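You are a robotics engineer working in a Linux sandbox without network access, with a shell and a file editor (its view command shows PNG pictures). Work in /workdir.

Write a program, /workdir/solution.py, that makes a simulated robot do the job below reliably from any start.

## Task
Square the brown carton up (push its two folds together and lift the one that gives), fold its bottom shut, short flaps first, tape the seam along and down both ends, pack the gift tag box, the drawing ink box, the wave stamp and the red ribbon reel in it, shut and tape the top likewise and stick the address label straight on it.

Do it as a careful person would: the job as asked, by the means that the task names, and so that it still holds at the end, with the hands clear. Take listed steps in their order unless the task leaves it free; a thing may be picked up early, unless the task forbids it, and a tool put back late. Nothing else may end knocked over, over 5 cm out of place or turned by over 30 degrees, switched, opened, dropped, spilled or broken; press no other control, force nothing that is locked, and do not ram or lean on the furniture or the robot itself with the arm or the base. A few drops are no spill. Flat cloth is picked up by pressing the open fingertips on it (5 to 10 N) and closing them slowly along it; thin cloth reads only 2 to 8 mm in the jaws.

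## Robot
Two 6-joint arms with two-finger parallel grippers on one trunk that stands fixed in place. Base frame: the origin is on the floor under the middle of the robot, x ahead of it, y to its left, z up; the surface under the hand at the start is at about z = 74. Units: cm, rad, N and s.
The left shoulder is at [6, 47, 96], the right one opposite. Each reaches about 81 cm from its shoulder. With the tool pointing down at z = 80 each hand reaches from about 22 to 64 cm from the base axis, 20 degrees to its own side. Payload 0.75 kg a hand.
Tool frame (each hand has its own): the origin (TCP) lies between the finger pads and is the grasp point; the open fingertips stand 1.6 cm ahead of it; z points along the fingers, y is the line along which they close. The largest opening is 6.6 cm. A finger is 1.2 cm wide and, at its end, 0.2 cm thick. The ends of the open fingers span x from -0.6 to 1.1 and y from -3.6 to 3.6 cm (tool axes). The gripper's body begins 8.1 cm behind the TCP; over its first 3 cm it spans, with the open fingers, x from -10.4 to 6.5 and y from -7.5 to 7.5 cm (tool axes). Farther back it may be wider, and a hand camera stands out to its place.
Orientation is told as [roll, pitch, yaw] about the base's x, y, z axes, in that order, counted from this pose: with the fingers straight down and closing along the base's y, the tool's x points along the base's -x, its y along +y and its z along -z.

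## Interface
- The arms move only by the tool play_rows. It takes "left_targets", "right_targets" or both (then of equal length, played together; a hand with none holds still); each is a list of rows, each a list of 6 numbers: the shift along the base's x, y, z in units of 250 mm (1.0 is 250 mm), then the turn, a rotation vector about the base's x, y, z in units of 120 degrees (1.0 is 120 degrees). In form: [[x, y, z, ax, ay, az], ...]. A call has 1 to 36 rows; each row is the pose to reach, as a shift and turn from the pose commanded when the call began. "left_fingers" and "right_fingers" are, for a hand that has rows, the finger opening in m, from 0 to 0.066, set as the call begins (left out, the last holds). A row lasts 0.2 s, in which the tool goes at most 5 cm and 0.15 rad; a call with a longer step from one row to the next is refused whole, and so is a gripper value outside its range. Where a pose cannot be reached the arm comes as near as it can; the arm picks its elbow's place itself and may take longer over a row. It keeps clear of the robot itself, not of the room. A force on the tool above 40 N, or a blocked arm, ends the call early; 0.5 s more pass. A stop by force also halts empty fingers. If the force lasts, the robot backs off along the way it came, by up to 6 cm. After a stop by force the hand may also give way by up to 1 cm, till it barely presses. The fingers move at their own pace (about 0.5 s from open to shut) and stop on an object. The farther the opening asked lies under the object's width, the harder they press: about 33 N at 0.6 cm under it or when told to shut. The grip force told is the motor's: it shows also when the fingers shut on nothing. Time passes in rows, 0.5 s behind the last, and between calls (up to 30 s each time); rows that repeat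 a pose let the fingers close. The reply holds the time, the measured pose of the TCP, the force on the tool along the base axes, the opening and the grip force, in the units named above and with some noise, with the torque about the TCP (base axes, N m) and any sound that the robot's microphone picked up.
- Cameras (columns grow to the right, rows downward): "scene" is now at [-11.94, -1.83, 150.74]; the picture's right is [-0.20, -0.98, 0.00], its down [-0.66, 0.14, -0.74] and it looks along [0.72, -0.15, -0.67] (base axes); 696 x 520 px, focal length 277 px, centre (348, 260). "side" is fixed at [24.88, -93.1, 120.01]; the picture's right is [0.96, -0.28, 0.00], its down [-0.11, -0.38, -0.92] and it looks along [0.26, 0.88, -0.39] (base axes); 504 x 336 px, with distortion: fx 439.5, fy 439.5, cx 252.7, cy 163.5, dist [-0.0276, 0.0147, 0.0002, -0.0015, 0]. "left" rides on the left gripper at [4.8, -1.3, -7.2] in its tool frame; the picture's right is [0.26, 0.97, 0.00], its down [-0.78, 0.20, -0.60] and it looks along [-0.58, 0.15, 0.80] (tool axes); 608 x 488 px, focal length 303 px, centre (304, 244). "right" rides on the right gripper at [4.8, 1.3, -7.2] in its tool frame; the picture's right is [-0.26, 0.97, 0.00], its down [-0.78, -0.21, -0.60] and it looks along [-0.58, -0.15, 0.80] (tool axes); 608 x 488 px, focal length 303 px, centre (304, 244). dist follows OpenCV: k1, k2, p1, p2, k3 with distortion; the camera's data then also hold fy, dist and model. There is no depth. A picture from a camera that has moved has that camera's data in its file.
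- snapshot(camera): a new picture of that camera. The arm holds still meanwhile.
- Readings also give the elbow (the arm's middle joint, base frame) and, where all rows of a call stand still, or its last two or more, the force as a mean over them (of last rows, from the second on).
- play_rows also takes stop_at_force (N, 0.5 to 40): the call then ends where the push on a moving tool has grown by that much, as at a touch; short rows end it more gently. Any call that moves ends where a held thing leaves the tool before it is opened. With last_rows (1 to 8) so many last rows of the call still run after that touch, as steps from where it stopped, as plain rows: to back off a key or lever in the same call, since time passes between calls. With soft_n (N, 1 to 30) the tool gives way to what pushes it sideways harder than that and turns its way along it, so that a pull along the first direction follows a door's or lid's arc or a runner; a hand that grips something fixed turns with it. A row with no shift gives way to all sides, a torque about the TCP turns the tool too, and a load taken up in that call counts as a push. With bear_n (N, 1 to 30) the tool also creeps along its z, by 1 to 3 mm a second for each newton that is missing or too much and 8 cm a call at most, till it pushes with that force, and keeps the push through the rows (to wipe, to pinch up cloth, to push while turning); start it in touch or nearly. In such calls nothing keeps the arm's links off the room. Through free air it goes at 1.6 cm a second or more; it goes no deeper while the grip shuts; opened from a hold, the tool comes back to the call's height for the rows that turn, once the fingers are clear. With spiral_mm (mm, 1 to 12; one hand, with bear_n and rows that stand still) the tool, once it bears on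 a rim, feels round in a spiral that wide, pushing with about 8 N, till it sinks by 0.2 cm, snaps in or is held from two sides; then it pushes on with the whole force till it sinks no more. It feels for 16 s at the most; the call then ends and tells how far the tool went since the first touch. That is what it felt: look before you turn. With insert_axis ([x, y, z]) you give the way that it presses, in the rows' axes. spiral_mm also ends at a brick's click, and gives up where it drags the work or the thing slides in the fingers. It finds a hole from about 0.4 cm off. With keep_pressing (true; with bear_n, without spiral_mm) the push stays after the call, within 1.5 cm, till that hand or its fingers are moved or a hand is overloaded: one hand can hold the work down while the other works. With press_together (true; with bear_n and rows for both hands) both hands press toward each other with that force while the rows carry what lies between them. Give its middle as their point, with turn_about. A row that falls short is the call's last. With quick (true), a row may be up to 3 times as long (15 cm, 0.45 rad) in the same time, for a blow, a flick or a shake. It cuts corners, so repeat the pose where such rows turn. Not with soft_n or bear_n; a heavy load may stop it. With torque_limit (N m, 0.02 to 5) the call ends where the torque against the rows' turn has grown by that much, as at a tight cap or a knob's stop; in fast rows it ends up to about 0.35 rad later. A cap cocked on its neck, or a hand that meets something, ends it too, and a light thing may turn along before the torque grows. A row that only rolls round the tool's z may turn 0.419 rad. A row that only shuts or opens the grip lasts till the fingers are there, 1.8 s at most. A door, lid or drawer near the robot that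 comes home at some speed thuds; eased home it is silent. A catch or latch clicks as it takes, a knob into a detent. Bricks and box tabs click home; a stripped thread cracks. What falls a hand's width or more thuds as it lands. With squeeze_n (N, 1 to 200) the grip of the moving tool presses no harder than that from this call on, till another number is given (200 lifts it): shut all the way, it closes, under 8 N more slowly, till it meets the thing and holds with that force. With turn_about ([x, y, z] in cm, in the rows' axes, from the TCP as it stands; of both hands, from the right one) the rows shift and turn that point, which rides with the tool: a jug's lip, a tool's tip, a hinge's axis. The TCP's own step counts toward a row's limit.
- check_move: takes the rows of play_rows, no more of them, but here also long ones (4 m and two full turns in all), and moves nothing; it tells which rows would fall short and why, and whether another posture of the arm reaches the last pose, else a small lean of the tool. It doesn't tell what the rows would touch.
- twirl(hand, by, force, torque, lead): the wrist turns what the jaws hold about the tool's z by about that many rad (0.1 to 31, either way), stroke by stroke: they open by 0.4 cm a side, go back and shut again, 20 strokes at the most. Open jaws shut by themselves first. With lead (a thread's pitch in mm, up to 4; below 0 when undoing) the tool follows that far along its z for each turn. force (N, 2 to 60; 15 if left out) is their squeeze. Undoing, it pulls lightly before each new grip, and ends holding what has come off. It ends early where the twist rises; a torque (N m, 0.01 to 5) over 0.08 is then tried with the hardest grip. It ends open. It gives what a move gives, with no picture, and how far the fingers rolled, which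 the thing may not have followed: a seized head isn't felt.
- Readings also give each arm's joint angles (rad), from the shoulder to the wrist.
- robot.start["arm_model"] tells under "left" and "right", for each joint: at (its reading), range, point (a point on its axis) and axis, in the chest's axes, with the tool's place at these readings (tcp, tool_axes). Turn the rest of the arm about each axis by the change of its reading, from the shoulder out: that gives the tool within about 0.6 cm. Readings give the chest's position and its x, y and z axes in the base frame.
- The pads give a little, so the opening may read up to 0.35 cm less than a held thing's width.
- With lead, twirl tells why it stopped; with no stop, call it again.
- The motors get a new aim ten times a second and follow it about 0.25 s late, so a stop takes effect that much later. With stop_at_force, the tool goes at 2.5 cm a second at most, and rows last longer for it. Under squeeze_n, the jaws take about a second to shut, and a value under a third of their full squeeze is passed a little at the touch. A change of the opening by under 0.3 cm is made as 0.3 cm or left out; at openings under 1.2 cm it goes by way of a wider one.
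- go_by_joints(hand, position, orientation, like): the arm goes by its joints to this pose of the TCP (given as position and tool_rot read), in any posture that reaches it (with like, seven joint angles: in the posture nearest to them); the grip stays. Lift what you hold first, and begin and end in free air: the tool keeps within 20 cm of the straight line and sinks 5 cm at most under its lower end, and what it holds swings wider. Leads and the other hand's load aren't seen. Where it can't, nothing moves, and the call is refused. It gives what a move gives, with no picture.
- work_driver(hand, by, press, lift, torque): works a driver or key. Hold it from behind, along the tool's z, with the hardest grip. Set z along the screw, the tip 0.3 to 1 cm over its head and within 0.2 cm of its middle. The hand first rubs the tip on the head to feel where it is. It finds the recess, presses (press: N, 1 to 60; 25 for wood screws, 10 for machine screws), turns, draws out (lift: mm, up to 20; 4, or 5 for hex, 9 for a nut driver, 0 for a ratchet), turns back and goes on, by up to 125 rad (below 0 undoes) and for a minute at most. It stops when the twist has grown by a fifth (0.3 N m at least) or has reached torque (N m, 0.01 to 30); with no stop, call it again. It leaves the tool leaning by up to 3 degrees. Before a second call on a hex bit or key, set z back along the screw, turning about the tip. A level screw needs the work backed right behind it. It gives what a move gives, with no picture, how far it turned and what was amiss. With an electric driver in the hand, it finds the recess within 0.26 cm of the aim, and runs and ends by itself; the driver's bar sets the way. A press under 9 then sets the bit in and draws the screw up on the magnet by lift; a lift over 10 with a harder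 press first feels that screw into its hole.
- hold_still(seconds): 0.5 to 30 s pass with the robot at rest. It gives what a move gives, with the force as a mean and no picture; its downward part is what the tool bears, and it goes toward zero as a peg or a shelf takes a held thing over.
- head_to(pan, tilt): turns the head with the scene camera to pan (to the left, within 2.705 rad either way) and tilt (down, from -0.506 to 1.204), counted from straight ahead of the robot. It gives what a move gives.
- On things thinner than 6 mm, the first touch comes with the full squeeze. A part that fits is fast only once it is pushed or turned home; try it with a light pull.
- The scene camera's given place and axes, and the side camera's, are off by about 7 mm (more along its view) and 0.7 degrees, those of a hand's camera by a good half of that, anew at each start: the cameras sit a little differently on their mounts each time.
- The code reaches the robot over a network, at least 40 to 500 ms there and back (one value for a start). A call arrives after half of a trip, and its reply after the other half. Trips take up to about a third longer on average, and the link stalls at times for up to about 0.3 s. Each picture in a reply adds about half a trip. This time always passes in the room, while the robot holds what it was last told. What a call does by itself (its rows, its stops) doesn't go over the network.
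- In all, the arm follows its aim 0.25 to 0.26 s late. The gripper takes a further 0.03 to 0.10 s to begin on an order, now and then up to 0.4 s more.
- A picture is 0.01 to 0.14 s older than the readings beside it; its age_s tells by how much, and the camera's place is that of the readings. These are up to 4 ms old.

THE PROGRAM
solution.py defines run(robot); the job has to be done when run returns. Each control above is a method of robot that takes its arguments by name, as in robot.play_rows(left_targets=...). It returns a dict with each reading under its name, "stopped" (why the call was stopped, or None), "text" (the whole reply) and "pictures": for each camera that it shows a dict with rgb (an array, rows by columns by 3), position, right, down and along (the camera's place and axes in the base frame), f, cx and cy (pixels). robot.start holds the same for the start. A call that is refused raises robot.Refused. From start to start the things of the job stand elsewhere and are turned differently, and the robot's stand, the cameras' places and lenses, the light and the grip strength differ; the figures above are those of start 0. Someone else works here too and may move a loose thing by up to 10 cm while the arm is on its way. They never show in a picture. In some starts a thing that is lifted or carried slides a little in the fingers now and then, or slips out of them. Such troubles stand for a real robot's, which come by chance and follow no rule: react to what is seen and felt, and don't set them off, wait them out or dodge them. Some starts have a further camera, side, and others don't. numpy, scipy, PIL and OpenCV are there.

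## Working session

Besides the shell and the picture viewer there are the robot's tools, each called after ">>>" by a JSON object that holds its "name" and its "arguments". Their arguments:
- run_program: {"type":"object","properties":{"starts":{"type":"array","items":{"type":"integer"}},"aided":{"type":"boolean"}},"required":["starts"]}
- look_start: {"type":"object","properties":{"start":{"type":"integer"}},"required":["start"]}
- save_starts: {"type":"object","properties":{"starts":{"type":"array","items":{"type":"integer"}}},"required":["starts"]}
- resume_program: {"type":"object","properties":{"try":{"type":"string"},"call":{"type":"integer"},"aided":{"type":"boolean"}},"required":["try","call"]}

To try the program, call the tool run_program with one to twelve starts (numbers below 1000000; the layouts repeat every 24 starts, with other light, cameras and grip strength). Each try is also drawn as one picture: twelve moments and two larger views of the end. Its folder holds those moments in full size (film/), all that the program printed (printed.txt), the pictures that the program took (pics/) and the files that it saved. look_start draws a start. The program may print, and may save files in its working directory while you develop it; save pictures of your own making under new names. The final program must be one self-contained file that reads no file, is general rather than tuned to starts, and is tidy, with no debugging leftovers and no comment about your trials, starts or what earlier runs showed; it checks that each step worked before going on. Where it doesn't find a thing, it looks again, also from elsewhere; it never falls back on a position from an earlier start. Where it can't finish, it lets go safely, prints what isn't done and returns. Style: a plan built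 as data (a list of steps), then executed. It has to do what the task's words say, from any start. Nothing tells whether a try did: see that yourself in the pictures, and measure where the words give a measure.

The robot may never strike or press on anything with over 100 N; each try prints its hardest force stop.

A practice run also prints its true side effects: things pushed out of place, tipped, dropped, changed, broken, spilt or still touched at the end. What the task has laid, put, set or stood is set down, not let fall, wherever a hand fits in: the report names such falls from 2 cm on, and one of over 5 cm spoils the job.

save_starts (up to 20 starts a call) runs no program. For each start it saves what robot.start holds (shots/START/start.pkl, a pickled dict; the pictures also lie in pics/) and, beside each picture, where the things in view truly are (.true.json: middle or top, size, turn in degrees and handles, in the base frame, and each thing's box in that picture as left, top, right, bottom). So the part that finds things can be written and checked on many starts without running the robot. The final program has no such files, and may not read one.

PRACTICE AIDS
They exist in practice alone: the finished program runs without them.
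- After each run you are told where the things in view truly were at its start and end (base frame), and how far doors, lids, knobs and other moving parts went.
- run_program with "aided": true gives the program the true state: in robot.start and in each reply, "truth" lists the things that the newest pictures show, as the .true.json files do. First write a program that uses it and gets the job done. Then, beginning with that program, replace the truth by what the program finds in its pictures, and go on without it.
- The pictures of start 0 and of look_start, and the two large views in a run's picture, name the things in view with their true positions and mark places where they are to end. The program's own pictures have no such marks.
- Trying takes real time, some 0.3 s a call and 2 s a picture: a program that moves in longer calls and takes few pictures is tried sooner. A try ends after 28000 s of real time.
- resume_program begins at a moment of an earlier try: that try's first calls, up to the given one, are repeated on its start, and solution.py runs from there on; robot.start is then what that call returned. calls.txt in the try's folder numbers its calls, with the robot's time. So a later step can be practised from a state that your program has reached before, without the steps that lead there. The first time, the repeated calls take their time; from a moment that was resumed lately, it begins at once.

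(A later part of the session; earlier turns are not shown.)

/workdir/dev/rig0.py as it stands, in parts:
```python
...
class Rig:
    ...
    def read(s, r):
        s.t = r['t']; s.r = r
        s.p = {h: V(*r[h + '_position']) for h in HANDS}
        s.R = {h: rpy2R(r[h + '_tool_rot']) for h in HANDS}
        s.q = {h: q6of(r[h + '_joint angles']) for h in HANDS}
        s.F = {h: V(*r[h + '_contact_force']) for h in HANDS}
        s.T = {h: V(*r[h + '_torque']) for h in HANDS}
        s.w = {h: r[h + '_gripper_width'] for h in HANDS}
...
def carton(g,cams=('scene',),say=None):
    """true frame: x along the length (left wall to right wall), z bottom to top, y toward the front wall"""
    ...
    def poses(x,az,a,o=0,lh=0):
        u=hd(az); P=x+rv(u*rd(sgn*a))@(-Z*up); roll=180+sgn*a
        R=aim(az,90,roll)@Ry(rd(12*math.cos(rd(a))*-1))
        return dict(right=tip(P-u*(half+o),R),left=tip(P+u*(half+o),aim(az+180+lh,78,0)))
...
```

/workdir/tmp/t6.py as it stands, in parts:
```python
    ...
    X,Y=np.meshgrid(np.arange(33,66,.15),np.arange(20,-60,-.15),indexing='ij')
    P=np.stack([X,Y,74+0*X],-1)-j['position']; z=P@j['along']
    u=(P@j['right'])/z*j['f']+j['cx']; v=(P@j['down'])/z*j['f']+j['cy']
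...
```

View /workdir/tmp/m.png

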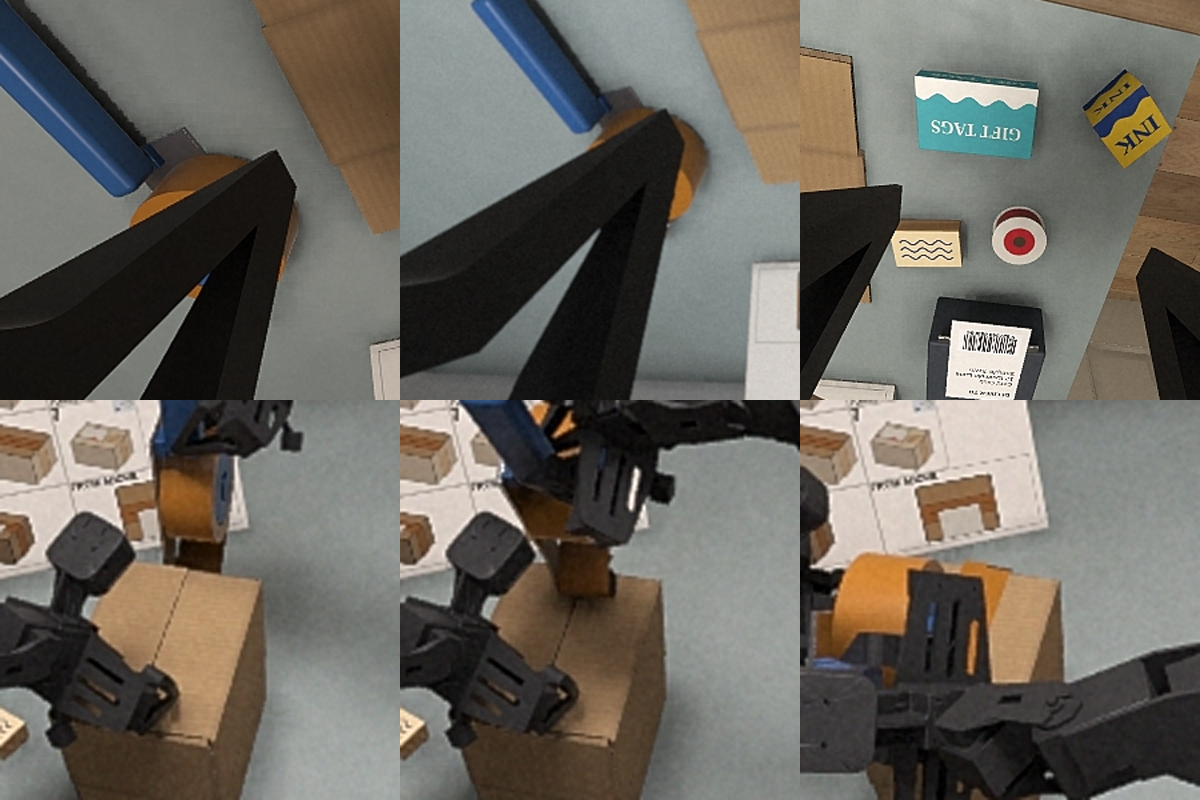

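```bash
mkdir -p /workdir/src; cd /workdir; cat > src/a_geometry.py <<'E'
"""Square up, fold, tape, pack, shut and label a carton with two arms.

Lengths are in cm and forces in N.  Headings, tilts and flap angles are in degrees, joint angles in rad.
"""
import math
from dataclasses import dataclass, field

import cv2
import numpy as np
from scipy.optimize import least_squares
from scipy.spatial.transform import Rotation

# ---------------------------------------------------------------- geometry

UP = np.array([0.0, 0.0, 1.0])
NONE = np.zeros(3)
TABLE = 74.0
TOOL_DOWN = np.diag([-1.0, 1.0, -1.0])
TIP = 1.6


class Trouble(Exception):
    """A step did not go as planned."""


def vec(*values):
    return np.array(values, float)


def norm(v):
    return float(np.linalg.norm(v))


def unit(v):
    return v / norm(v)


def sind(degrees):
    return math.sin(math.radians(degrees))


def cosd(degrees):
    return math.cos(math.radians(degrees))


def wrap(degrees, period=360):
    return (degrees + period / 2) % period - period / 2


def level(heading):
    """The level unit vector with this heading."""
    return vec(cosd(heading), sind(heading), 0)


def heading_of(v):
    return math.degrees(math.atan2(v[1], v[0]))


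def at_height(point, z):
    return vec(point[0], point[1], z)


def rot_y(a):
    c, s = math.cos(a), math.sin(a)
    return np.array([[c, 0, s], [0, 1.0, 0], [-s, 0, c]])


def rot_z(a):
    c, s = math.cos(a), math.sin(a)
    return np.array([[c, -s, 0], [s, c, 0], [0, 0, 1.0]])


def yawed(degrees):
    return rot_z(math.radians(degrees))


def exp_rot(v):
    return cv2.Rodrigues(np.asarray(v, float))[0]


def log_rot(matrix):
    return Rotation.from_matrix(matrix).as_rotvec()


def about(axis, degrees):
    return exp_rot(axis * math.radians(degrees))


def aim(heading, tilt, roll=0.0):
    """Tool axes that lean from straight down toward a heading, then roll about the fingers."""
    return yawed(heading) @ rot_y(math.radians(180 - tilt)) @ yawed(roll)


def tip_at(point, axes):
    """The tool pose that puts the fingertips at a point."""
    return point - axes[:, 2] * TIP, axes


def shifted(pose, shift):
    return pose[0] + shift, pose[1]


def gap(a, b):
    """The distance and the angle between two poses."""
    return norm(a[0] - b[0]), math.acos(np.clip((np.sum(a[1] * b[1]) - 1) / 2, -1, 1))


def between(a, b, count):
    """Evenly spaced poses after a, up to b."""
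    turn = log_rot(b[1] @ a[1].T)
    return [(a[0] + (b[0] - a[0]) * i / count, exp_rot(turn * i / count) @ a[1]) for i in range(1, count + 1)]


def cuboid(xs, ys, zs):
    return np.array([[x, y, z] for x in xs for y in ys for z in zs], float)


def drum(x, y, radius, zs, sides=20):
    return np.array([[x + radius * cosd(a), y + radius * sind(a), z] for a in np.arange(sides) * 360 / sides for z in zs])
E
cat > src/c_vision.py <<'E'

# ---------------------------------------------------------------- pictures

# Hues as (log red/green, log blue/green), counted from the hue of the table top.
HUES = {'card': (0.26, -0.30), 'cream': (0.12, -0.17), 'tape': (0.48, -0.85), 'yellow': (0.24, -1.15),
        'teal': (-0.70, 0.06), 'blue': (-0.48, 0.46), 'navy': (-0.20, 0.52), 'red': (1.10, 0.05)}


def ramp(values, low, high):
    return np.clip((values - low) / (high - low), 0, 1)


def sample(image, pixels):
    pixels = pixels.astype(np.float32)
    return cv2.remap(image, pixels[..., 0], pixels[..., 1], cv2.INTER_LINEAR, borderMode=cv2.BORDER_CONSTANT)


class Picture:
    """One picture, its camera's place, and how much each pixel looks like each paint."""

    def __init__(self, raw, known_table=None):
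        self.eye = vec(*raw['position'])
        self.axes = Rotation.from_matrix(np.column_stack([raw['right'], raw['down'], raw['along']])).as_matrix()
        self.focal, self.centre = raw['f'], vec(raw['cx'], raw['cy'])
        self.rgb = cv2.GaussianBlur(np.asarray(raw['rgb'], np.float32), (0, 0), 0.6)
        logs = np.log(self.rgb + 8)
        hue = np.dstack([logs[..., 0] - logs[..., 1], logs[..., 2] - logs[..., 1]])
        self.table = self._table_colour(hue) or known_table or (-0.055, -0.04, 160.0)
        self.hue = hue - np.float32(self.table[:2])
        self.light = self.rgb.max(2) / self.table[2]
        pale = np.linalg.norm(self.hue - np.float32([0.05, 0]), axis=2) < 0.17
        self.clear = 1 - ((self.light < 0.5) & pale | (self.light < 0.14)).astype(np.float32)
        self.paints = {}

    def _table_colour(self, hue):
        rows, cols = np.mgrid[0:hue.shape[0]:3, 0:hue.shape[1]:3].reshape(2, -1)
        x, y, _ = self.onto(np.column_stack([cols, rows]), TABLE).T
        hues, green = hue[rows, cols], self.rgb[rows, cols, 1]
        keep = (abs(x - 51) < 17) & (abs(y + 40) < 56) & (green > 70) & (abs(hues - [-0.06, -0.045]).max(1) < 0.11)
        if keep.sum() < 300:
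            return None
        hues, green = hues[keep], green[keep]
        middle = np.median(hues, 0)
        for radius in (0.05, 0.035, 0.03):
            near = np.linalg.norm(hues - middle, axis=1) < max(radius, np.linalg.norm(hues - middle, axis=1).min() + 0.01)
            middle = np.median(hues[near], 0)
        return float(middle[0]), float(middle[1]), float(np.percentile(green[near], 80))

    def project(self, points):
        local = (points - self.eye) @ self.axes
        return local[..., :2] / np.maximum(local[..., 2:], 0.5) * self.focal + self.centre

    def onto(self, pixels, z):
        """Where the rays through these pixels meet a level plane."""
        rays = np.column_stack([(pixels - self.centre) / self.focal, np.ones(len(pixels))]) @ self.axes.T
        return self.eye + rays * ((z - self.eye[2]) / np.minimum(rays[:, 2:], -1e-3))

    def paint(self, names):
        """From 0 to 1 for each pixel: does it bear one of these paints?"""
        if names not in self.paints:
            self.paints[names] = (np.max([self._likeness(name) for name in names.split()], 0) * self.clear).astype(np.float32)
        return self.paints[names]

    def _likeness(self, name):
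        red, blue = self.hue[..., 0], self.hue[..., 1]
        if name == 'white':
            bright = np.maximum(ramp(self.light, 1.12, 1.3), ramp(red, 0.025, 0.06) * ramp(self.light, 0.75, 0.95))
            return bright * (abs(red - 0.06) < 0.16) * (abs(blue - 0.02) < 0.1)
        if name == 'table':
            return ramp(np.hypot(red, blue), 0.07, 0.035) * (self.light < 1.25)
        size = math.hypot(*HUES[name])
        a, b = vec(*HUES[name]) / size
        along, across = (red * a + blue * b) / size, abs(red * b - blue * a)
        likeness = ramp(along, 0.15, 0.85) * ramp(across - 0.22 * along * size, 0.09, 0.04)
        if name == 'tape':
            likeness *= ramp(along, 0.55, 0.7)
        if name == 'cream':
            likeness *= ramp(self.light, 0.95, 1.15) * ramp(along, 1.9, 1.5)
        return likeness

    def top_view(self, image, middle, reach, z, cell):
        """A square of a level plane as seen from above; rows run along x and columns along y."""
        steps = np.arange(-round(reach / cell), round(reach / cell) + 1) * cell
        x, y = np.meshgrid(middle[0] + steps, middle[1] + steps, indexing='ij')
        return sample(image, self.project(np.dstack([x, y, np.full_like(x, z)])))


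# A shape is a function from a vector of parameters to a list of (paints, corners of a convex part).

def stencil(outlines, size):
    mask = np.zeros(size, np.uint8)
    for outline in outlines:
        hull = cv2.convexHull(np.clip(outline * 16, -1e6, 1e6).astype(np.int32))
        cv2.fillConvexPoly(mask, hull, 1, shift=4)
    return mask


def search(picture, shape, guess, reach, turns):
    """Slide a shape's outline over the table for each turn; its parameters begin with x, y and yaw."""
    guess = np.array(guess, float)
    corners = np.vstack([part for _, part in shape(guess)])
    z = corners[:, 2].mean()
    radius = np.linalg.norm(picture.onto(picture.project(corners), z)[:, :2] - guess[:2], axis=1).max() * 1.15 + 2
    cell = float(np.clip(radius / 30, 0.25, 0.6))
    half = round(min(radius, 45) / cell)
    views = {}
    best = (-9.0, guess)
    for turn in turns:
        trial = guess + np.eye(len(guess))[2] * turn
        parts, score, area = shape(trial), 0, 0
        for names in {names for names, _ in parts}:
            if names not in views:
                views[names] = [picture.top_view(image, guess, half * cell + reach, z, cell)
                                for image in (picture.paint(names), picture.clear)]
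            like, clear = views[names]
            flat = [(picture.onto(picture.project(p), z)[:, :2] - guess[:2])[:, ::-1] / cell + half for n, p in parts if n == names]
            inside = stencil(flat, (2 * half + 1,) * 2).astype(np.float32)
            around = cv2.dilate(inside, np.ones((9, 9))) - inside
            score = score + cv2.matchTemplate(2 * like - 0.8 * clear - 0.2, inside, cv2.TM_CCORR)
            score = score - 0.6 * cv2.matchTemplate(like, around, cv2.TM_CCORR)
            area += inside.sum()
        row, col = np.unravel_index(score.argmax(), score.shape)
        if score[row, col] / max(area, 1) > best[0]:
            trial[:2] += (vec(row, col) - (score.shape[0] - 1) / 2) * cell
            best = (score[row, col] / max(area, 1), trial)
    return best[1]


def outline_samples(picture, parts):
    """Points on the outline of each paint: two corner numbers, the share between them, the outward normal."""
    pixels = [picture.project(part) for _, part in parts]
    hulls = [cv2.convexHull(p.astype(np.float32), returnPoints=False)[:, 0] for p in pixels]
    sides = []
    for p, hull in zip(pixels, hulls):
        along = np.roll(p[hull], -1, 0) - p[hull]
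        length = np.linalg.norm(along, axis=1) + 1e-9
        sides.append((length, along[:, ::-1] * [1, -1] / length[:, None]))
    spacing = max(1.2, sum(length.clip(0, 900).sum() for length, _ in sides) / (250 * len(parts) ** 0.5))
    samples, first = {}, 0
    for k, ((names, _), p, hull, (length, normals)) in enumerate(zip(parts, pixels, hulls, sides)):
        counts = np.round(length.clip(0, 900) / spacing).astype(int)
        side = np.repeat(np.arange(len(hull)), counts)
        share = (np.arange(len(side)) - np.repeat(np.cumsum(counts) - counts, counts) + 0.5) / counts[side]
        a, b = hull[side], np.roll(hull, -1)[side]
        beyond = p[a] + (p[b] - p[a]) * share[:, None] + normals[side] * 0.7
        free = np.ones(len(side), bool)
        for j, (other, _) in enumerate(parts):
            if j != k and other == names:
                free &= (np.einsum('sij,ij->si', beyond[:, None] - pixels[j][hulls[j]], sides[j][1]) > 0).any(1)
        samples.setdefault(names, []).append(np.column_stack([a + first, b + first, share, normals[side]])[free])
        first += len(p)
    return {names: np.vstack(rows) for names, rows in samples.items()}


def edge_offsets(picture, names, points, normals, width, on_dark):
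    """How far along each normal the paint ends (nan where it does not), and whether that place is in plain view."""
    steps = np.arange(-width - 2, width + 2.01, 0.5)
    line = points[:, None] + normals[:, None] * steps[:, None]
    like, rgb, clear = (sample(image, line) for image in (picture.paint(names), picture.rgb, picture.clear))
    drop = like[:, :-8] - like[:, 8:]
    slope = np.linalg.norm(rgb[:, 3:-5] - rgb[:, 5:-3], axis=2)
    strength = slope * ramp(drop, 0.25, 0.7) * np.exp(-0.4 * (steps[4:-4] / width) ** 2)
    rows = np.arange(len(points))
    peak = strength[:, 1:-1].argmax(1) + 1
    before, top, after = (strength[rows, peak + k] for k in (-1, 0, 1))
    offset = steps[4:-4][peak] + 0.5 * np.clip((before - after) / np.minimum(2 * (before - 2 * top + after), -1e-6), -0.5, 0.5)
    found = (top > 2) & (drop[rows, peak] > 0.35)
    middle = len(steps) // 2
    shown = clear[:, middle - 4] > 0.5
    if not on_dark:
        found &= clear[rows, peak + 8] > 0.5
        shown &= clear[:, middle + 4] > 0.5
    return np.where(found, offset, np.nan), shown


@dataclass
class Fit:
    values: np.ndarray
    edges: float
    fill: float
    shown: float

    @property
    def good(self):
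        return self.edges > 0.5 and self.fill > 0.7 and self.shown > 0.3


def refine(picture, shape, guess, spread, slack=1.5, on_dark=False):
    """Move a shape's outline onto the picture's edges.  spread: how far each parameter may be from the guess."""
    guess, spread = np.array(guess, float), np.array(spread, float)
    free = spread > 0

    def corners(step):
        values = guess.copy()
        values[free] += step * spread[free]
        return values, picture.project(np.vstack([part for _, part in shape(values)]))

    def on_outline(pixels, rows):
        a, b = pixels[rows[:, 0].astype(int)], pixels[rows[:, 1].astype(int)]
        return a + (b - a) * rows[:, 2:3]

    step, hits, shown = np.zeros(free.sum()), 0, np.zeros(1, bool)
    scale = picture.focal / norm(shape(guess)[0][1].mean(0) - picture.eye)
    fine = max(1.0, 0.12 * scale)
    for share in (1, 1, 0.6, 0.4, 0.25, 0.15):
        width = round(max(2 * fine, slack * scale * share))
        values, pixels = corners(step)
        found, shown = [], []
        for names, rows in outline_samples(picture, shape(values)).items():
            if len(rows):
                offset, plain = edge_offsets(picture, names, on_outline(pixels, rows), rows[:, 3:], width, on_dark)
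                found.append(np.column_stack([rows, offset])[np.isfinite(offset)])
                shown += list(plain)
        if sum(map(len, found)) < 8:
            return Fit(values, 0.0, 0.0, 0.0)
        rows = np.vstack(found)
        base = on_outline(pixels, rows)
        slopes = np.column_stack([((on_outline(corners(step + 1e-3 * one)[1], rows) - base) * rows[:, 3:5]).sum(1) * 1e3
                                  for one in np.eye(len(step))])
        change = np.zeros_like(step)
        for _ in range(6):
            miss = rows[:, 5] - slopes @ change
            weight = 1 / (1 + (miss / max(0.6 * fine, width * 0.35)) ** 2) ** 2 / (2 * fine) ** 2
            change = np.linalg.solve(slopes.T * weight @ slopes + np.eye(len(step)), slopes.T * weight @ rows[:, 5] - step)
        step = step + change
        hits = (abs(rows[:, 5] - slopes @ change) < 1.2 * fine).sum()
    values = corners(step)[0]
    parts, like, area = shape(values), 0.0, 1e-6
    for names in {names for names, _ in parts}:
        inside = stencil([picture.project(p) for n, p in parts if n == names], picture.clear.shape)
        like += (picture.paint(names) * inside).sum()
        area += (picture.clear * inside).sum()
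    return Fit(values, min(1.0, hits / max(sum(shown), 8)), float(like / area), float(np.mean(shown)))


def locate(picture, shape, guess, reach, turns, spread, on_dark=False):
    """Search for a shape within reach of a guess, then fit it."""
    rough = search(picture, shape, guess, reach, turns)
    if norm(rough[:2] - guess[:2]) > 3:
        rough = search(picture, shape, rough, 3, np.array(turns) - (rough[2] - guess[2]))
    return refine(picture, shape, rough, spread, on_dark=on_dark)
E
cat > src/d_things.py <<'E'

# ---------------------------------------------------------------- the things of the job

LENGTH, WIDTH, BOARD, FLAP = 20.0, 14.0, 0.35, 7.05
LONG_HINGE, SHORT_HINGE = 5.07, 4.68
LABEL_HEIGHT = 81.5


@dataclass(frozen=True)
class Goods:
    name: str
    size: tuple
    paints: str
    period: int


GIFT = Goods('gift tag box', (9.0, 5.2, 3.0), 'teal white', 180)
INK = Goods('drawing ink box', (4.2, 4.2, 5.5), 'yellow navy', 90)
STAMP = Goods('wave stamp', (6.4, 4.0, 2.7), 'cream card', 180)
REEL = Goods('red ribbon reel', (5.2, 5.2, 2.4), 'red white', 15)


def placed(points, values, z=0.0):
    return points @ yawed(values[2]).T + vec(values[0], values[1], z)


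def goods_shape(goods):
    """Parameters: x, y, yaw, height of the foot."""
    a, b, c = goods.size
    body = drum(0, 0, a / 2, (0, c)) if goods is REEL else cuboid((-a / 2, a / 2), (-b / 2, b / 2), (0, c))
    return lambda values: [(goods.paints, placed(body, values, values[3]))]


def label_shape(values):
    """Parameters: x, y, heading of the long side, height."""
    return [('white', placed(cuboid((-5.7, 5.7), (-3.8, 3.8), (0,)), values, values[3]))]


GUN_PARTS = [('blue', cuboid((-6.5, 6.5), (-1.5, 1.5), (-1.6, 1.6))), ('tape blue', drum(12.6, 2.5, 5.3, (-2.5, 2.5))),
             ('blue navy', drum(12.6, 2.5, 3.5, (2.6,)))]
GUN_MIDDLE = TABLE + 2.9


def gun_shape(values):
    """The tape gun on the table.  Parameters: x, y and heading of the handle."""
    return [(names, placed(part, values, GUN_MIDDLE)) for names, part in GUN_PARTS]


def panel(a, b, across, outward):
    return np.array([p + q + r for p in (a, b) for q in (NONE, across) for r in (NONE, outward * BOARD)])


def tube_shape(values):
    """The carton on its side.  Parameters: x, y of the lower wall, heading of the flaps, angle of the side walls."""
    lean = vec(0, -cosd(values[3]), sind(values[3])) * WIDTH + UP * 0.1
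    left, right = vec(0, LENGTH / 2, BOARD), vec(0, -LENGTH / 2, BOARD)
    outward = np.cross(lean, vec(1, 0, 0)) / WIDTH
    walls = [(left, right, -UP, LONG_HINGE), (left + lean, right + lean, UP, LONG_HINGE),
             (left, left + lean, outward, SHORT_HINGE), (right, right + lean, -outward, SHORT_HINGE)]
    return [('card', placed(panel(a - vec(hinge + FLAP, 0, 0), b - vec(hinge + FLAP, 0, 0), vec(2 * (hinge + FLAP), 0, 0), n), values, TABLE))
            for a, b, n, hinge in walls]


def box_shape(middle_height):
    """The standing carton.  Parameters: x, y, heading of its length, skew, then how far the upper flaps
    are folded in: left and right long flap, front and back short flap."""
    def shape(values):
        along, across = vec(1, 0, 0), vec(sind(values[3]), cosd(values[3]), 0)
        sides = [(across * sign * WIDTH / 2, along * LENGTH, vec(0, sign, 0), LONG_HINGE) for sign in (1, -1)]
        sides += [(along * sign * LENGTH / 2, across * WIDTH, np.cross(across, UP) * sign, SHORT_HINGE) for sign in (1, -1)]
        parts = []
        for (middle, span, outward, hinge), fold in zip(sides, values[4:8]):
            a, b = middle - span / 2 + UP * hinge, middle + span / 2 + UP * hinge
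            parts.append(panel(a, b, UP * (TABLE - middle_height - hinge), outward))
            parts.append(panel(a, b, (UP * cosd(fold) - outward * sind(fold)) * FLAP, outward * cosd(fold) + UP * sind(fold)))
        return [('card', placed(part, values, middle_height)) for part in parts]
    return shape
E
cat > tmp/lib.py <<'E'
import glob,json,pickle,time,sys
for f in sorted(glob.glob('/workdir/src/*.py')): exec(compile(open(f).read(),f,'exec'))
np.set_printoptions(precision=2,suppress=True,linewidth=170)
def load(png):
    j=json.load(open(png[:-4]+'.json')); j['rgb']=cv2.imread(png)[...,::-1]; return j
def truth(s):
    T={}
    for f in glob.glob(f'/workdir/shots/{s}/pics/*.true.json'):
        t=json.load(open(f))
        for e in (t if isinstance(t,list) else t.get('things',t)): T[e['name']]=e
    return T
def draw(pic,parts,sc=3,pad=12,size=None,im=None,text=''):
    px=np.vstack([pic.project(p) for _,p in parts]); lo=np.floor(px.min(0)-pad).astype(int); hi=np.ceil(px.max(0)+pad).astype(int)
    if size:
        m=(lo+hi)//2; r=int((hi-lo).max()/2); lo=m-r; hi=m+r; sc=size/(2*r)
    src=(pic.rgb if im is None else np.dstack([im*255]*3))[...,::-1]
    M=np.float32([[sc,0,(-lo[0])*sc],[0,sc,(-lo[1])*sc]]); o=cv2.warpAffine(np.ascontiguousarray(src),M,(size,size) if size else tuple(((hi-lo)*sc).astype(int)),flags=cv2.INTER_CUBIC)
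    o=(255*(o.clip(0,255)/255)**.75).astype(np.uint8)
    for n,rows in outline_samples(pic,parts).items():
        P=px[rows[:,0].astype(int)]*(1-rows[:,2:3])+px[rows[:,1].astype(int)]*rows[:,2:3]
        for p in P: cv2.circle(o,tuple(((p-lo)*sc).round().astype(int).tolist()),0 if size and size<200 else 1,(255,0,255),-1)
    cv2.putText(o,text,(2,11),0,.38,(0,255,255),1)
    return o
def grid(ims,n,f='/workdir/tmp/m.png'):
    h=max(i.shape[0] for i in ims); w=max(i.shape[1] for i in ims)
    ims=[np.pad(i,((0,h-i.shape[0]),(0,w-i.shape[1]),(0,0))) for i in ims]; ims+=[ims[0]*0]*(-len(ims)%n)
    cv2.imwrite(f,np.vstack([np.hstack(ims[i:i+n]) for i in range(0,len(ims),n)]))
E
cat > tmp/t7.py <<'E'
exec(open('/workdir/tmp/lib.py').read())
ims=[]
for s in range(24):
    pic=Picture(load(f'shots/{s}/pics/000_scene.png')); T=truth(s); o=[]; t0=time.time(); row=[]
    for g in (GIFT,INK,STAMP,REEL):
        f=locate(pic,goods_shape(g),vec(48,0,0,74),26,range(0,g.period,15),(2,2,15 if g is not REEL else 0,0)); t=T[g.name]
        o.append('%4.1f %4.1f %3.0f %.1f %.1f|'%(*(f.values[:2]-t['centre'][:2]),wrap(f.values[2]-t['yaw'],g.period),f.edges,f.fill)); row.append(draw(pic,goods_shape(g)(f.values),size=130,pad=4))
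    f=locate(pic,tube_shape,vec(48,-14,0,2),14,range(-40,41,5),(2,2,6,0)); t=T.get('brown carton'); row.append(draw(pic,tube_shape(f.values),size=260,pad=4))
    o.append(('%4.1f %4.1f %3.0f'%(*(f.values[:2]-t['centre'][:2]),f.values[2]-90-t['yaw']) if t else ' '*13)+' %.1f %.1f|'%(f.edges,f.fill))
    f=locate(pic,gun_shape,vec(44,-52,0),14,range(-30,46,5),(2,2,6)); t=T.get('blue tape gun'); row.append(draw(pic,gun_shape(f.values),size=260,pad=4))
    o.append('%s %.1f %.1f'%(f.values.round(1),f.edges,f.fill))
    print('%2d'%s,*o)
    if s in (1,3,4,9,10,14): ims.append(np.hstack([np.vstack([np.hstack(row[:2]),np.hstack(row[2:4])]),row[4],row[5]])[:, :])
grid([cv2.resize(i,None,fx=.85,fy=.85,interpolation=cv2.INTER_AREA) for i in ims],2); print(time.time()-t0)
E
python3 tmp/t7.py
```

```text
 0  0.4 -0.2  -0 0.7 0.6|  0.5 -0.3   6 0.9 0.5| -23.5  8.2  90 0.4 1.0| 21.2 -4.6   4 0.0 0.0|               0.9 0.9| [ 47.3 -51.7  -4.5] 0.7 0.6
 1 28.6 -0.4 -90 0.0 0.0|  0.2  0.4   0 0.9 0.6| -35.9 11.0 -72 0.4 0.9| 21.7  0.8   7 0.0 0.0|  0.3  0.5   0 0.9 1.0| [ 47.5 -58.2   8.8] 0.9 0.7
 2  0.5 -0.7  -0 1.0 0.7|  0.5 -0.5   4 0.8 0.6| -36.6 24.1  84 0.4 1.0|  0.7 -0.7   3 1.0 0.7|  0.3 -0.6  -1 0.9 1.0| [ 39.7 -53.6   1.9] 0.9 0.6
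 3 37.8  4.5  76 0.2 0.8|  1.9 -0.6   0 0.9 0.7| -25.0  3.2  52 0.4 0.9| 20.8 -5.3  -1 0.3 0.9|  1.6 -0.6  -0 0.9 1.0| [ 48.  -51.6  18.6] 0.9 0.6
 4 35.6 -8.6  32 0.5 1.0|  0.3 -0.4  -4 0.9 0.7|  5.6 -27.7 -58 0.4 1.0| 22.7 -22.0   4 0.5 1.0|               0.9 0.9| [ 44.3 -53.8  19.9] 0.7 0.6
 5 30.5  7.5   3 0.0 0.0| -0.7  0.2  -7 0.8 0.6| -10.1 -8.7  38 0.5 0.9| 15.4 -3.4   4 0.0 0.0|               0.8 0.9| [ 46.7 -49.9   3.5] 0.7 0.6
 6 29.3 10.1 -85 0.0 0.0| -0.9  0.9  -1 0.7 0.5| -26.9  4.4  31 0.4 0.9| 24.3 -4.3  -1 0.0 0.0|               1.0 0.9| [ 47.4 -54.9  29.8] 0.9 0.6
 7 25.4  9.3 -62 0.0 0.0| -0.9  0.6  10 0.7 0.6| -24.8  7.4  80 0.3 0.9| 11.0 -6.1  -2 0.3 0.9| -1.6  1.8  -0 0.6 0.9| [ 39.8 -49.    2.6] 0.6 0.6
 8 34.5 -24.1 -13 0.5 1.0| -0.3 -0.3   1 0.9 0.7| -22.7  9.7  62 0.4 1.0| 13.4  9.8   4 0.0 0.0| -0.1 -0.8   0 0.8 1.0| [ 42.6 -53.6  -8.4] 0.7 0.7
 9 25.4  3.7  89 0.2 0.8| -1.4  1.3 -13 0.8 0.6| -25.5  8.6  -9 0.4 0.9| 18.1 -1.8   4 0.5 0.9| -1.3  1.0   1 1.0 1.0| [ 41.7 -50.5   3.9] 0.8 0.7
10 34.4  5.1 -78 0.0 0.0|  0.3  0.9  -6 0.8 0.6| -25.7  1.4  17 0.4 1.0| 27.8 -4.8   2 0.0 0.0|  0.4  0.8   0 0.9 1.0| [ 45.2 -53.7  14.2] 0.8 0.7
11 29.3  1.5  84 0.8 0.9|  0.2 -1.2  -2 0.9 0.6| -13.6 -13.1  82 0.5 0.9| 23.2 -6.2  -7 0.2 1.0|  0.3 -1.7  -0 0.9 1.0| [ 43.1 -53.2   3.2] 0.9 0.7
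12 32.6 -5.7  84 0.0 0.0|  0.0  0.0   2 0.8 0.5| -25.1  7.4   0 0.3 0.9| 15.0 -7.7  -7 0.0 0.0| -0.0  0.5   0 0.9 0.9| [ 44.2 -49.5   5.6] 0.7 0.5
13 29.8  2.4  86 0.0 0.0|  0.5 -0.7 -25 0.6 0.6| -24.2  7.9  82 0.4 0.9| 14.1 -4.8   1 0.0 0.0|  0.6 -0.9  -0 0.8 1.0| [ 43.2 -52.5   2.8] 0.9 0.7
14 30.1 10.9 -29 0.0 0.0|  0.7  0.0  -1 0.7 0.5| -27.4 17.8 -39 0.0 0.0| 20.1  0.3   4 0.0 0.0|               0.8 0.9| [ 48.2 -60.5  11.6] 0.8 0.7
15 26.6  3.9  -2 0.4 0.8|  0.0 -0.6   3 0.9 0.7| -18.9  5.2   9 0.3 1.0| -0.0 -0.7  -2 0.8 0.7| -0.1 -0.2   0 0.8 0.9| [ 42.2 -51.1   2.4] 0.7 0.7
16 30.0  1.5 -11 0.2 1.0|  2.6  1.5  12 0.6 0.6| -5.9 -11.0  88 0.5 0.9| 21.3 -5.0   2 0.2 0.9|  2.4  0.9   1 1.0 1.0| [ 45.5 -49.1  17.7] 0.8 0.6
17 -0.0  0.4   0 1.0 0.7| -0.0  0.5  -5 0.9 0.6| -11.9 -11.4 -60 0.5 0.9| 17.9 -10.2  -7 0.0 0.0|               0.9 0.9| [ 47.3 -45.6   2.9] 0.8 0.7
18 27.7  7.3 -51 0.0 0.0| -0.3  0.4  -3 0.9 0.6| -21.9  4.8   5 0.3 1.0| 24.0 -6.8   6 0.0 0.0| -0.2  0.7   1 0.9 1.0| [ 42.7 -50.6   3.2] 0.8 0.7
19 32.2 10.3  38 0.0 0.0| -0.6 -1.4  -2 0.9 0.6| -18.7 -15.1  50 0.5 0.9| 14.5 -2.6  -6 0.0 0.0| -0.7 -1.0   1 0.9 0.9| [ 50.  -50.1  14.6] 0.8 0.6
20 29.5  0.8  38 0.0 0.0| -0.1 -0.7   0 1.0 0.7| -22.1 -1.5 -87 0.4 1.0| 15.9 -9.3   7 0.0 0.0|               0.8 1.0| [ 41.2 -52.3   2.3] 0.8 0.7
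21 32.9  8.4 -54 0.0 0.0|  0.2  0.8  -0 0.9 0.7| -25.4  8.7  89 0.3 1.0| 17.5  0.7   0 0.0 0.0| -0.1  0.9  -1 0.7 1.0| [ 48.9 -49.   21.6] 0.8 0.7
22 33.0 -15.5 -90 0.5 1.0| -1.6  0.1  -0 0.9 0.5| -40.3 20.4  46 0.4 0.9| 35.8 -25.5  -3 0.5 1.0| -1.9  0.4   0 0.9 0.9| [ 42.  -51.7 -12.8] 0.7 0.5
23 30.2  6.1 -89 0.0 0.0| -1.2  0.4  17 0.8 0.7| -13.7 -8.6  85 0.5 0.9| 20.1  3.2  -4 0.0 0.0|               0.9 0.9| [ 45.5 -50.3   2.3] 0.8 0.6
0.3051917552947998
```

View /workdir/tmp/m.png

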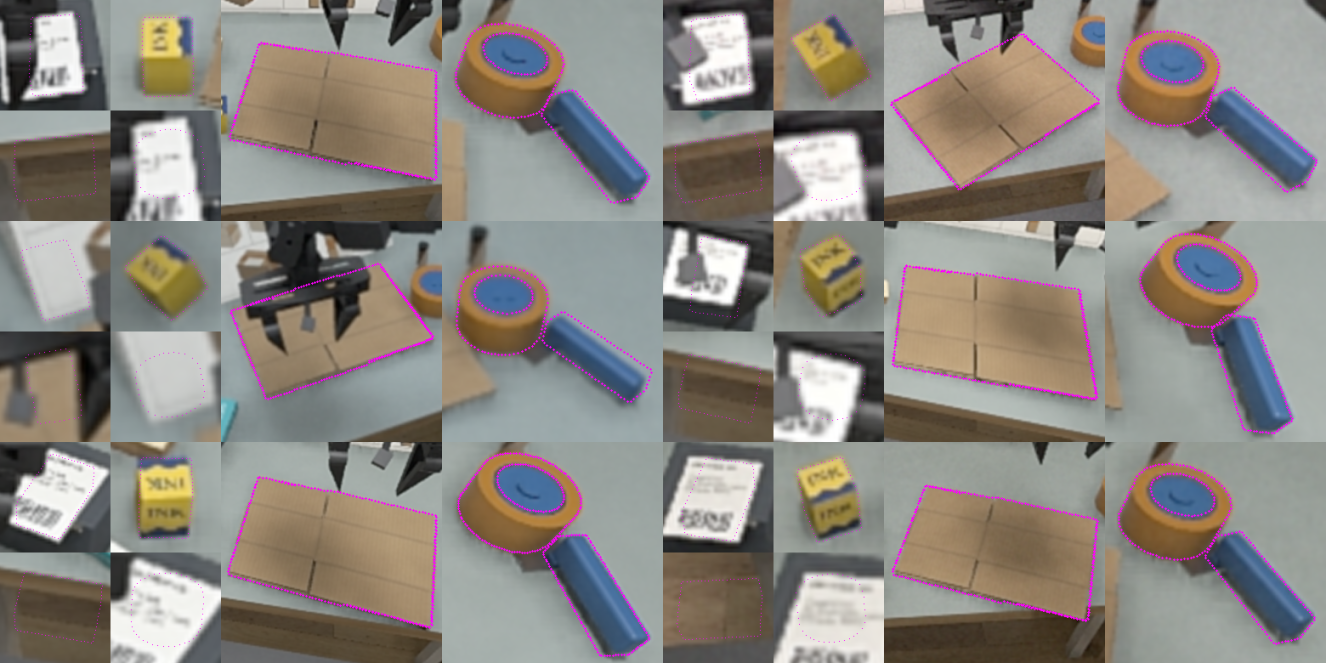

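```bash
cd /workdir; python3 - <<'E'
s=open('src/c_vision.py').read()
s=s.replace("""                                for image in (picture.paint(names), picture.clear)]
            like, clear = views[names]""","""                                for image in (picture.paint(names), picture.paint(names.split()[0]), picture.clear)]
            like, key, clear = views[names]""")
s=s.replace("2 * like - 0.8 * clear - 0.2","0.6 * like + 1.4 * key - 0.5 * clear - 0.2")
s=s.replace("self.fill > 0.7","self.fill > 0.4")
s=s.replace("# A shape is a function from a vector of parameters to a list of (paints, corners of a convex part).","# A shape is a function from a vector of parameters to a list of (paints, corners of a convex part).\n# The first of a part's paints is the one that tells it from other things.")
open('src/c_vision.py','w').write(s)
E
python3 tmp/t7.py | cut -c1-100
```

```text
 0  0.4 -0.2  -0 0.7 0.6|  0.5 -0.3   6 0.9 0.5|  0.4 -0.1   0 1.0 0.8|  0.6 -0.2   4 0.9 0.7|      
 1  0.5  0.4   0 0.9 0.7|  0.2  0.4   0 0.9 0.6|  0.3  0.7   4 0.9 0.8|  0.3  0.6   7 1.0 0.7|  0.3 
 2  0.5 -0.7  -0 1.0 0.7|  0.5 -0.5   4 0.8 0.6|  0.5 -1.0  -3 0.8 0.7|  0.7 -0.7   3 1.0 0.7|  0.3 
 3  1.8 -0.6  -1 0.7 0.6|  1.9 -0.6  -1 0.9 0.7|  1.9 -0.6  -2 1.0 0.8|  2.1 -0.6  -1 1.0 0.7|  1.6 
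 4  0.4 -0.5   0 1.0 0.7|  0.3 -0.4  -4 0.9 0.7|  0.8 -0.5  -1 1.0 0.8|  0.7 -0.4   4 0.9 0.7|      
 5 -0.6  0.5   1 0.9 0.7| -0.7  0.2  -7 0.8 0.6| -0.6  0.5   5 1.0 0.8| -0.7  0.4   4 0.9 0.7|      
 6 -0.8  0.8   1 0.9 0.6| -0.9  0.9  -1 0.7 0.5| -0.7  1.0  -0 1.0 0.7| -0.7  1.0  -1 0.8 0.7|      
 7 -1.4  0.7  -1 0.6 0.6| -0.9  0.6  10 0.7 0.6| -1.3  0.6  -3 1.0 0.8| -1.3  0.3  -2 0.7 0.7| -1.6 
 8 -0.3 -0.4   1 0.8 0.7| -0.3 -0.3   1 0.9 0.7| -0.1 -0.6  -1 1.0 0.8|  0.0 -0.5   4 1.0 0.8| -0.1 
 9 -1.3  1.0  -0 0.9 0.6| -1.4  1.3 -13 0.8 0.6| -1.3  1.1  -1 1.0 0.8| -1.1  1.2   4 1.0 0.7| -1.3 
10  0.2  1.0   0 0.9 0.7|  0.3  0.9  -6 0.8 0.6|  0.4  1.3   0 0.9 0.8|  0.6  1.3   2 1.0 0.7|  0.4 
11  0.2 -1.3   0 0.8 0.6|  0.2 -1.2  -2 0.9 0.6|  0.4 -1.3  -1 1.0 0.9|  0.4 -1.2  -7 0.8 0.7|  0.3 
12  0.4  0.1   4 0.9 0.7|  0.0  0.0   2 0.8 0.5| -0.0  0.2   1 1.0 0.8|  0.2  0.1  -7 0.8 0.6| -0.0 
13  0.3 -0.5  -1 0.8 0.6|  0.5 -0.7 -25 0.6 0.6|  0.6 -0.6  -2 1.0 0.9|  0.8 -0.3   1 0.8 0.7|  0.6 
14  1.0  0.2  -0 0.8 0.7|  0.7  0.0  -1 0.7 0.5|  1.0  0.2   5 1.0 0.8|  1.1  0.1   4 1.0 0.7|      
15  0.3 -0.4  -2 0.7 0.6|  0.0 -0.6   3 0.9 0.7| -0.1 -0.5   3 0.9 0.7| -0.0 -0.7  -2 0.8 0.7| -0.1 
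16  2.2  1.0   1 1.0 0.7|  1.2  0.7  10 0.6 0.6|  2.5  1.1   2 1.0 0.8|  2.5  1.1   2 0.9 0.6|  2.4 
17 -0.0  0.4   0 1.0 0.7| -0.0  0.5  -5 0.9 0.6|  0.0  0.5   2 1.0 0.6|  0.2  0.6  -7 0.9 0.7|      
18 -0.2  0.5   0 0.8 0.7| -0.3  0.4  -3 0.9 0.6| -0.3  0.5   1 0.9 0.8| -0.3  0.5   6 0.9 0.8| -0.2 
19 -0.6 -1.2   0 0.7 0.6| -0.6 -1.4  -2 0.9 0.6| -0.6 -1.2  -1 1.0 0.8| -0.5 -1.3  -6 0.9 0.7| -0.7 
20 -0.3 -0.8  -1 1.0 0.7| -0.1 -0.7   0 1.0 0.7| -0.2 -0.9   0 0.9 0.8|  0.1 -0.9   7 0.9 0.8|      
21 -0.0  0.8  -1 0.8 0.6|  0.2  0.8  -0 0.9 0.7|  0.2  0.9   2 1.0 0.8|  0.3  0.9   0 1.0 0.7| -0.1 
22 -1.8  0.0   0 0.7 0.6| -1.6  0.1  -0 0.9 0.5| -2.2  0.2  -1 1.0 0.7| -1.5 -0.1  -3 0.9 0.6| -1.9 
23 -1.1  0.4  -0 0.8 0.7| -1.1  0.4   9 0.9 0.6| -1.3  0.3  -0 1.0 0.8| -0.9  0.3  -4 1.0 0.8|      
0.3866462707519531
```

View /workdir/tmp/m.png

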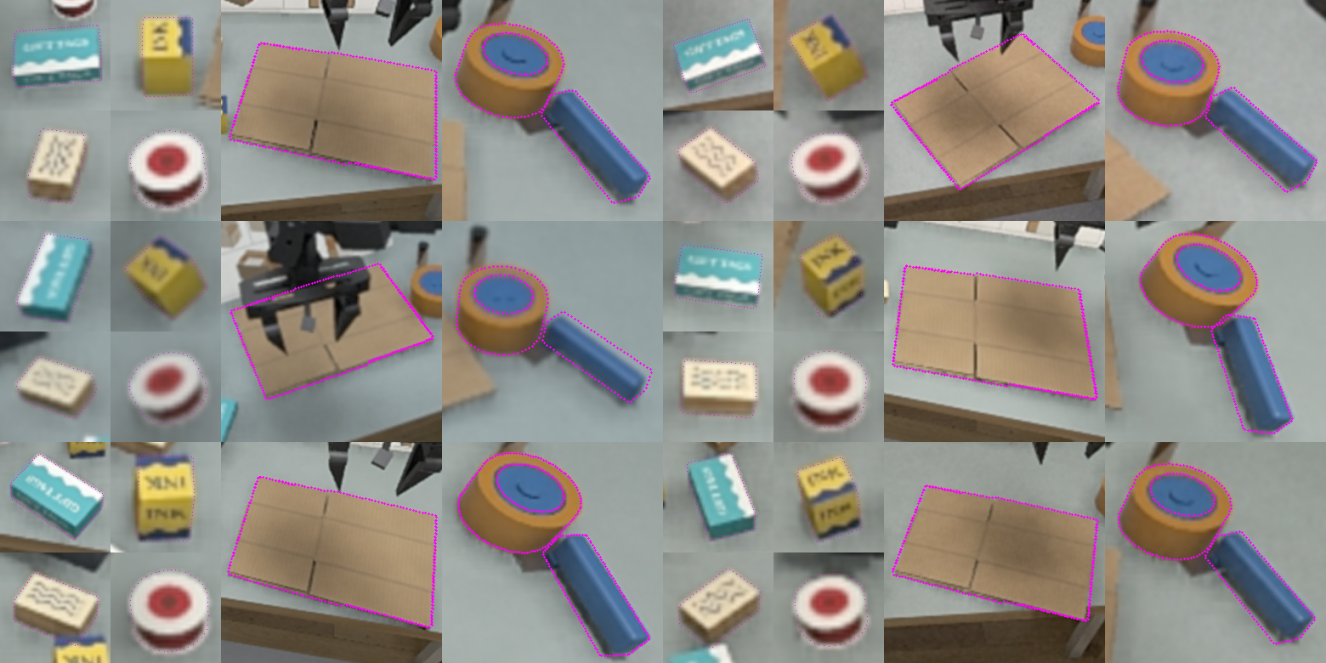

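```bash
cd /workdir; cat > tmp/t8.py <<'E'
exec(open('/workdir/tmp/lib.py').read())
ims=[]
for h in ('left','right'):
    A=0
    for s in range(24):
        st=pickle.load(open(f'shots/{s}/start.pkl','rb')); pic=Picture(st['pictures'][h])
        A=A+(pic.light<.45).astype(np.float32)/24
        R=Rotation.from_euler('xyz',st[h+'_tool_rot']).as_matrix()@TOOL_DOWN; p=vec(*st[h+'_position'])
        if s<3: print(h,(pic.eye-p)@R,(R.T@pic.axes).T.ravel().round(3),pic.focal,st[h+'_gripper_width'])
    o=np.dstack([(255-A*255)]*3).astype(np.uint8); o=cv2.resize(o,None,fx=2,fy=2)
    for y in (3.3,-3.3):
        for x,z,c in ((-.6,1.6,(0,0,255)),(.6,1.6,(0,255,0)),(1.1,0,(255,0,0)),(-.6,0,(255,0,255))):
            u=pic.project(p+R@vec(x,y,z))*2; cv2.circle(o,tuple(u.round().astype(int).tolist()),3,c,-1)
    ims.append(o[200:700,150:1066])
grid(ims,1)
E
python3 tmp/t8.py
```

```text
left [ 4.86 -1.3  -7.26] [ 0.26  0.97  0.   -0.78  0.2  -0.6  -0.58  0.15  0.8 ] 303.3 6.59
left [ 4.81 -1.29 -7.28] [ 0.26  0.97 -0.   -0.78  0.2  -0.6  -0.58  0.15  0.8 ] 303.3 6.6
left [ 4.87 -1.22 -7.25] [ 0.26  0.97  0.   -0.78  0.21 -0.6  -0.58  0.15  0.8 ] 303.3 6.59
right [ 4.81  1.3  -7.24] [-0.26  0.97  0.   -0.78 -0.21 -0.6  -0.58 -0.15  0.8 ] 303.3 6.59
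right [ 4.84  1.29 -7.25] [-0.26  0.97 -0.   -0.78 -0.21 -0.6  -0.58 -0.15  0.8 ] 303.3 6.6
right [ 4.81  1.28 -7.24] [-0.26  0.97 -0.   -0.78 -0.2  -0.6  -0.58 -0.15  0.8 ] 303.3 6.59
```

View /workdir/tmp/m.png

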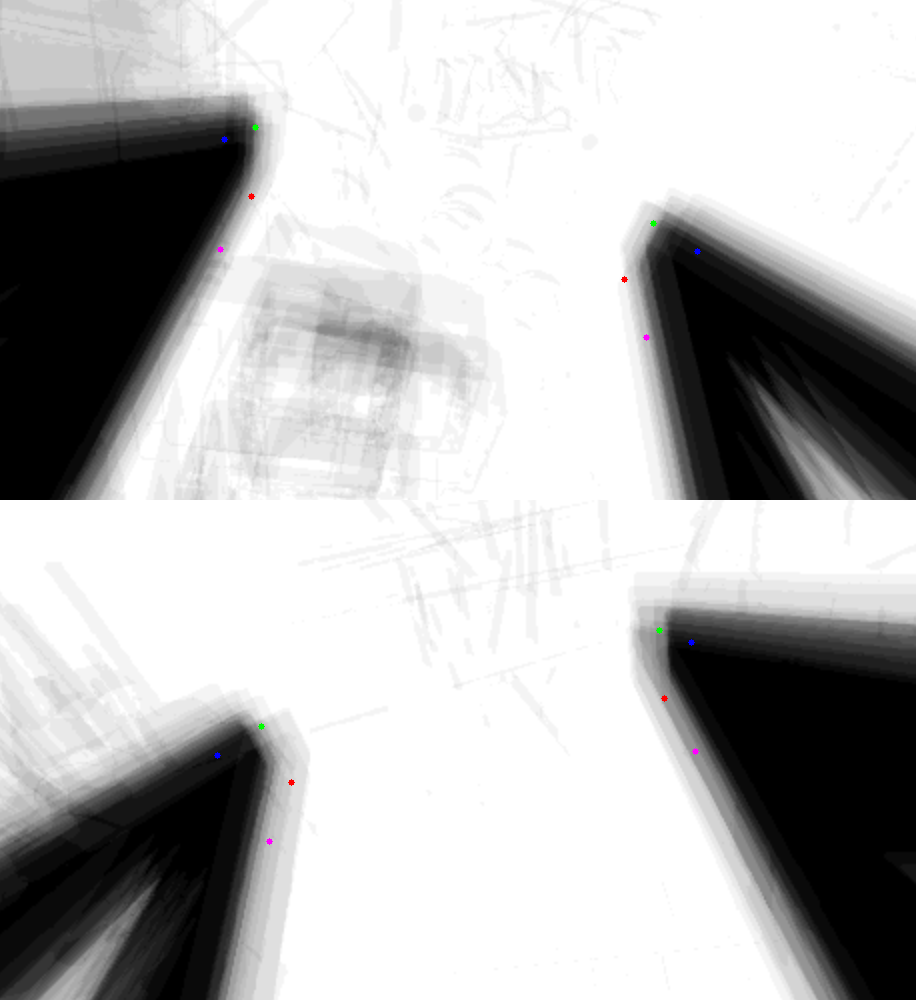

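```bash
cd /workdir; python3 - <<'E'
s=open('src/c_vision.py').read()
s=s.replace("""        if names not in self.paints:
""","""        if names == 'robot':
            return 1 - self.clear
        if names not in self.paints:
""")
s=s.replace("""    shown = clear[:, middle - 4] > 0.5
""","""    shown = (clear[:, middle - 4] > 0.5) | (names == 'robot')
""")
s=s.replace("area += (picture.clear * inside).sum()","area += (np.maximum(picture.clear, names == 'robot') * inside).sum()")
open('src/c_vision.py','w').write(s)
E
cat > tmp/t8.py <<'E'
exec(open('/workdir/tmp/lib.py').read())
D=[]
for h in ('left','right'):
    for s in range(24):
        st=pickle.load(open(f'shots/{s}/start.pkl','rb')); pic=Picture(st['pictures'][h])
        R=Rotation.from_euler('xyz',st[h+'_tool_rot']).as_matrix()@TOOL_DOWN; p=vec(*st[h+'_position']); D.append((h,s,pic,p,R))
def mk(p,R):
    def shape(v):
        x0,x1,x2,x3,t=v[3:]
        F=np.vstack([cuboid((x0,x1),(3.3,3.5),(1.6,)),cuboid((x2,x3),(3.3,3.3+t),(-1.5,))])
        return [('robot',p+(F*[1,k,1]+v[:3])@R.T) for k in (1,-1)]
    return shape
sh=vec(-.4,.8,-.9,1.6,1.3)
for it in range(4):
    V=np.array([refine(pic,mk(p,R),vec(0,0,0,*sh),(.3,.3,.4,.05,.05,.2,.2,.2),slack=.7).values for h,s,pic,p,R in D])
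    m=np.median(V,0); sh=m[3:]; sh[:4]+=V[:,0].mean(); print(V.mean(0),V.std(0))
F=[refine(pic,mk(p,R),vec(0,0,0,*sh),(.3,.3,.4,0,0,0,0,0),slack=.7) for h,s,pic,p,R in D]
V=np.array([f.values[:3] for f in F]); print(sh,V[:24].mean(0),V[24:].mean(0),V.std(0),np.round([f.edges for f in F],1)); print(np.hstack([V[:6],V[24:30]]))
grid([draw(D[i][2],mk(*D[i][3:])(F[i].values),sc=.9,pad=10) for i in (0,3,9,24,27,33)],2)
E
python3 tmp/t8.py
```

```text
[ 0.13 -0.03 -0.15 -0.39  0.79 -0.8   1.5   1.27] [0.27 0.18 0.25 0.   0.01 0.06 0.02 0.04]
[ 0.   -0.03 -0.1  -0.26  0.91 -0.64  1.61  1.27] [0.28 0.18 0.27 0.   0.01 0.04 0.02 0.04]
[ 0.   -0.03 -0.09 -0.25  0.91 -0.63  1.6   1.27] [0.28 0.18 0.28 0.   0.01 0.04 0.01 0.04]
[ 0.   -0.03 -0.08 -0.24  0.9  -0.62  1.59  1.28] [0.28 0.18 0.28 0.   0.01 0.04 0.01 0.04]
[-0.24  0.9  -0.62  1.59  1.28] [ 0.01 -0.05 -0.13] [-0.02 -0.   -0.01] [0.29 0.18 0.3 ] [1. 1. 1. 1. 1. 1. 1. 1. 1. 1. 1. 1. 1. 1. 1. 1. 1. 1. 1. 1. 1. 1. 1. 1. 1. 1. 1. 1. 1. 1. 1. 1. 1. 1. 1. 1. 1. 1. 1. 1. 1. 1. 1. 1. 1. 1. 1. 1.]
[[ 0.33 -0.24 -0.47 -0.1  -0.29  0.02]
 [-0.08 -0.05 -0.01  0.09  0.08 -0.28]
 [ 0.31 -0.02 -0.11  0.05 -0.13 -0.02]
 [-0.16  0.14 -0.09  0.14  0.2  -0.21]
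 [ 0.08 -0.21  0.02 -0.62  0.26  0.18]
 [ 0.19 -0.02 -0.35 -0.27 -0.36  0.05]]
```

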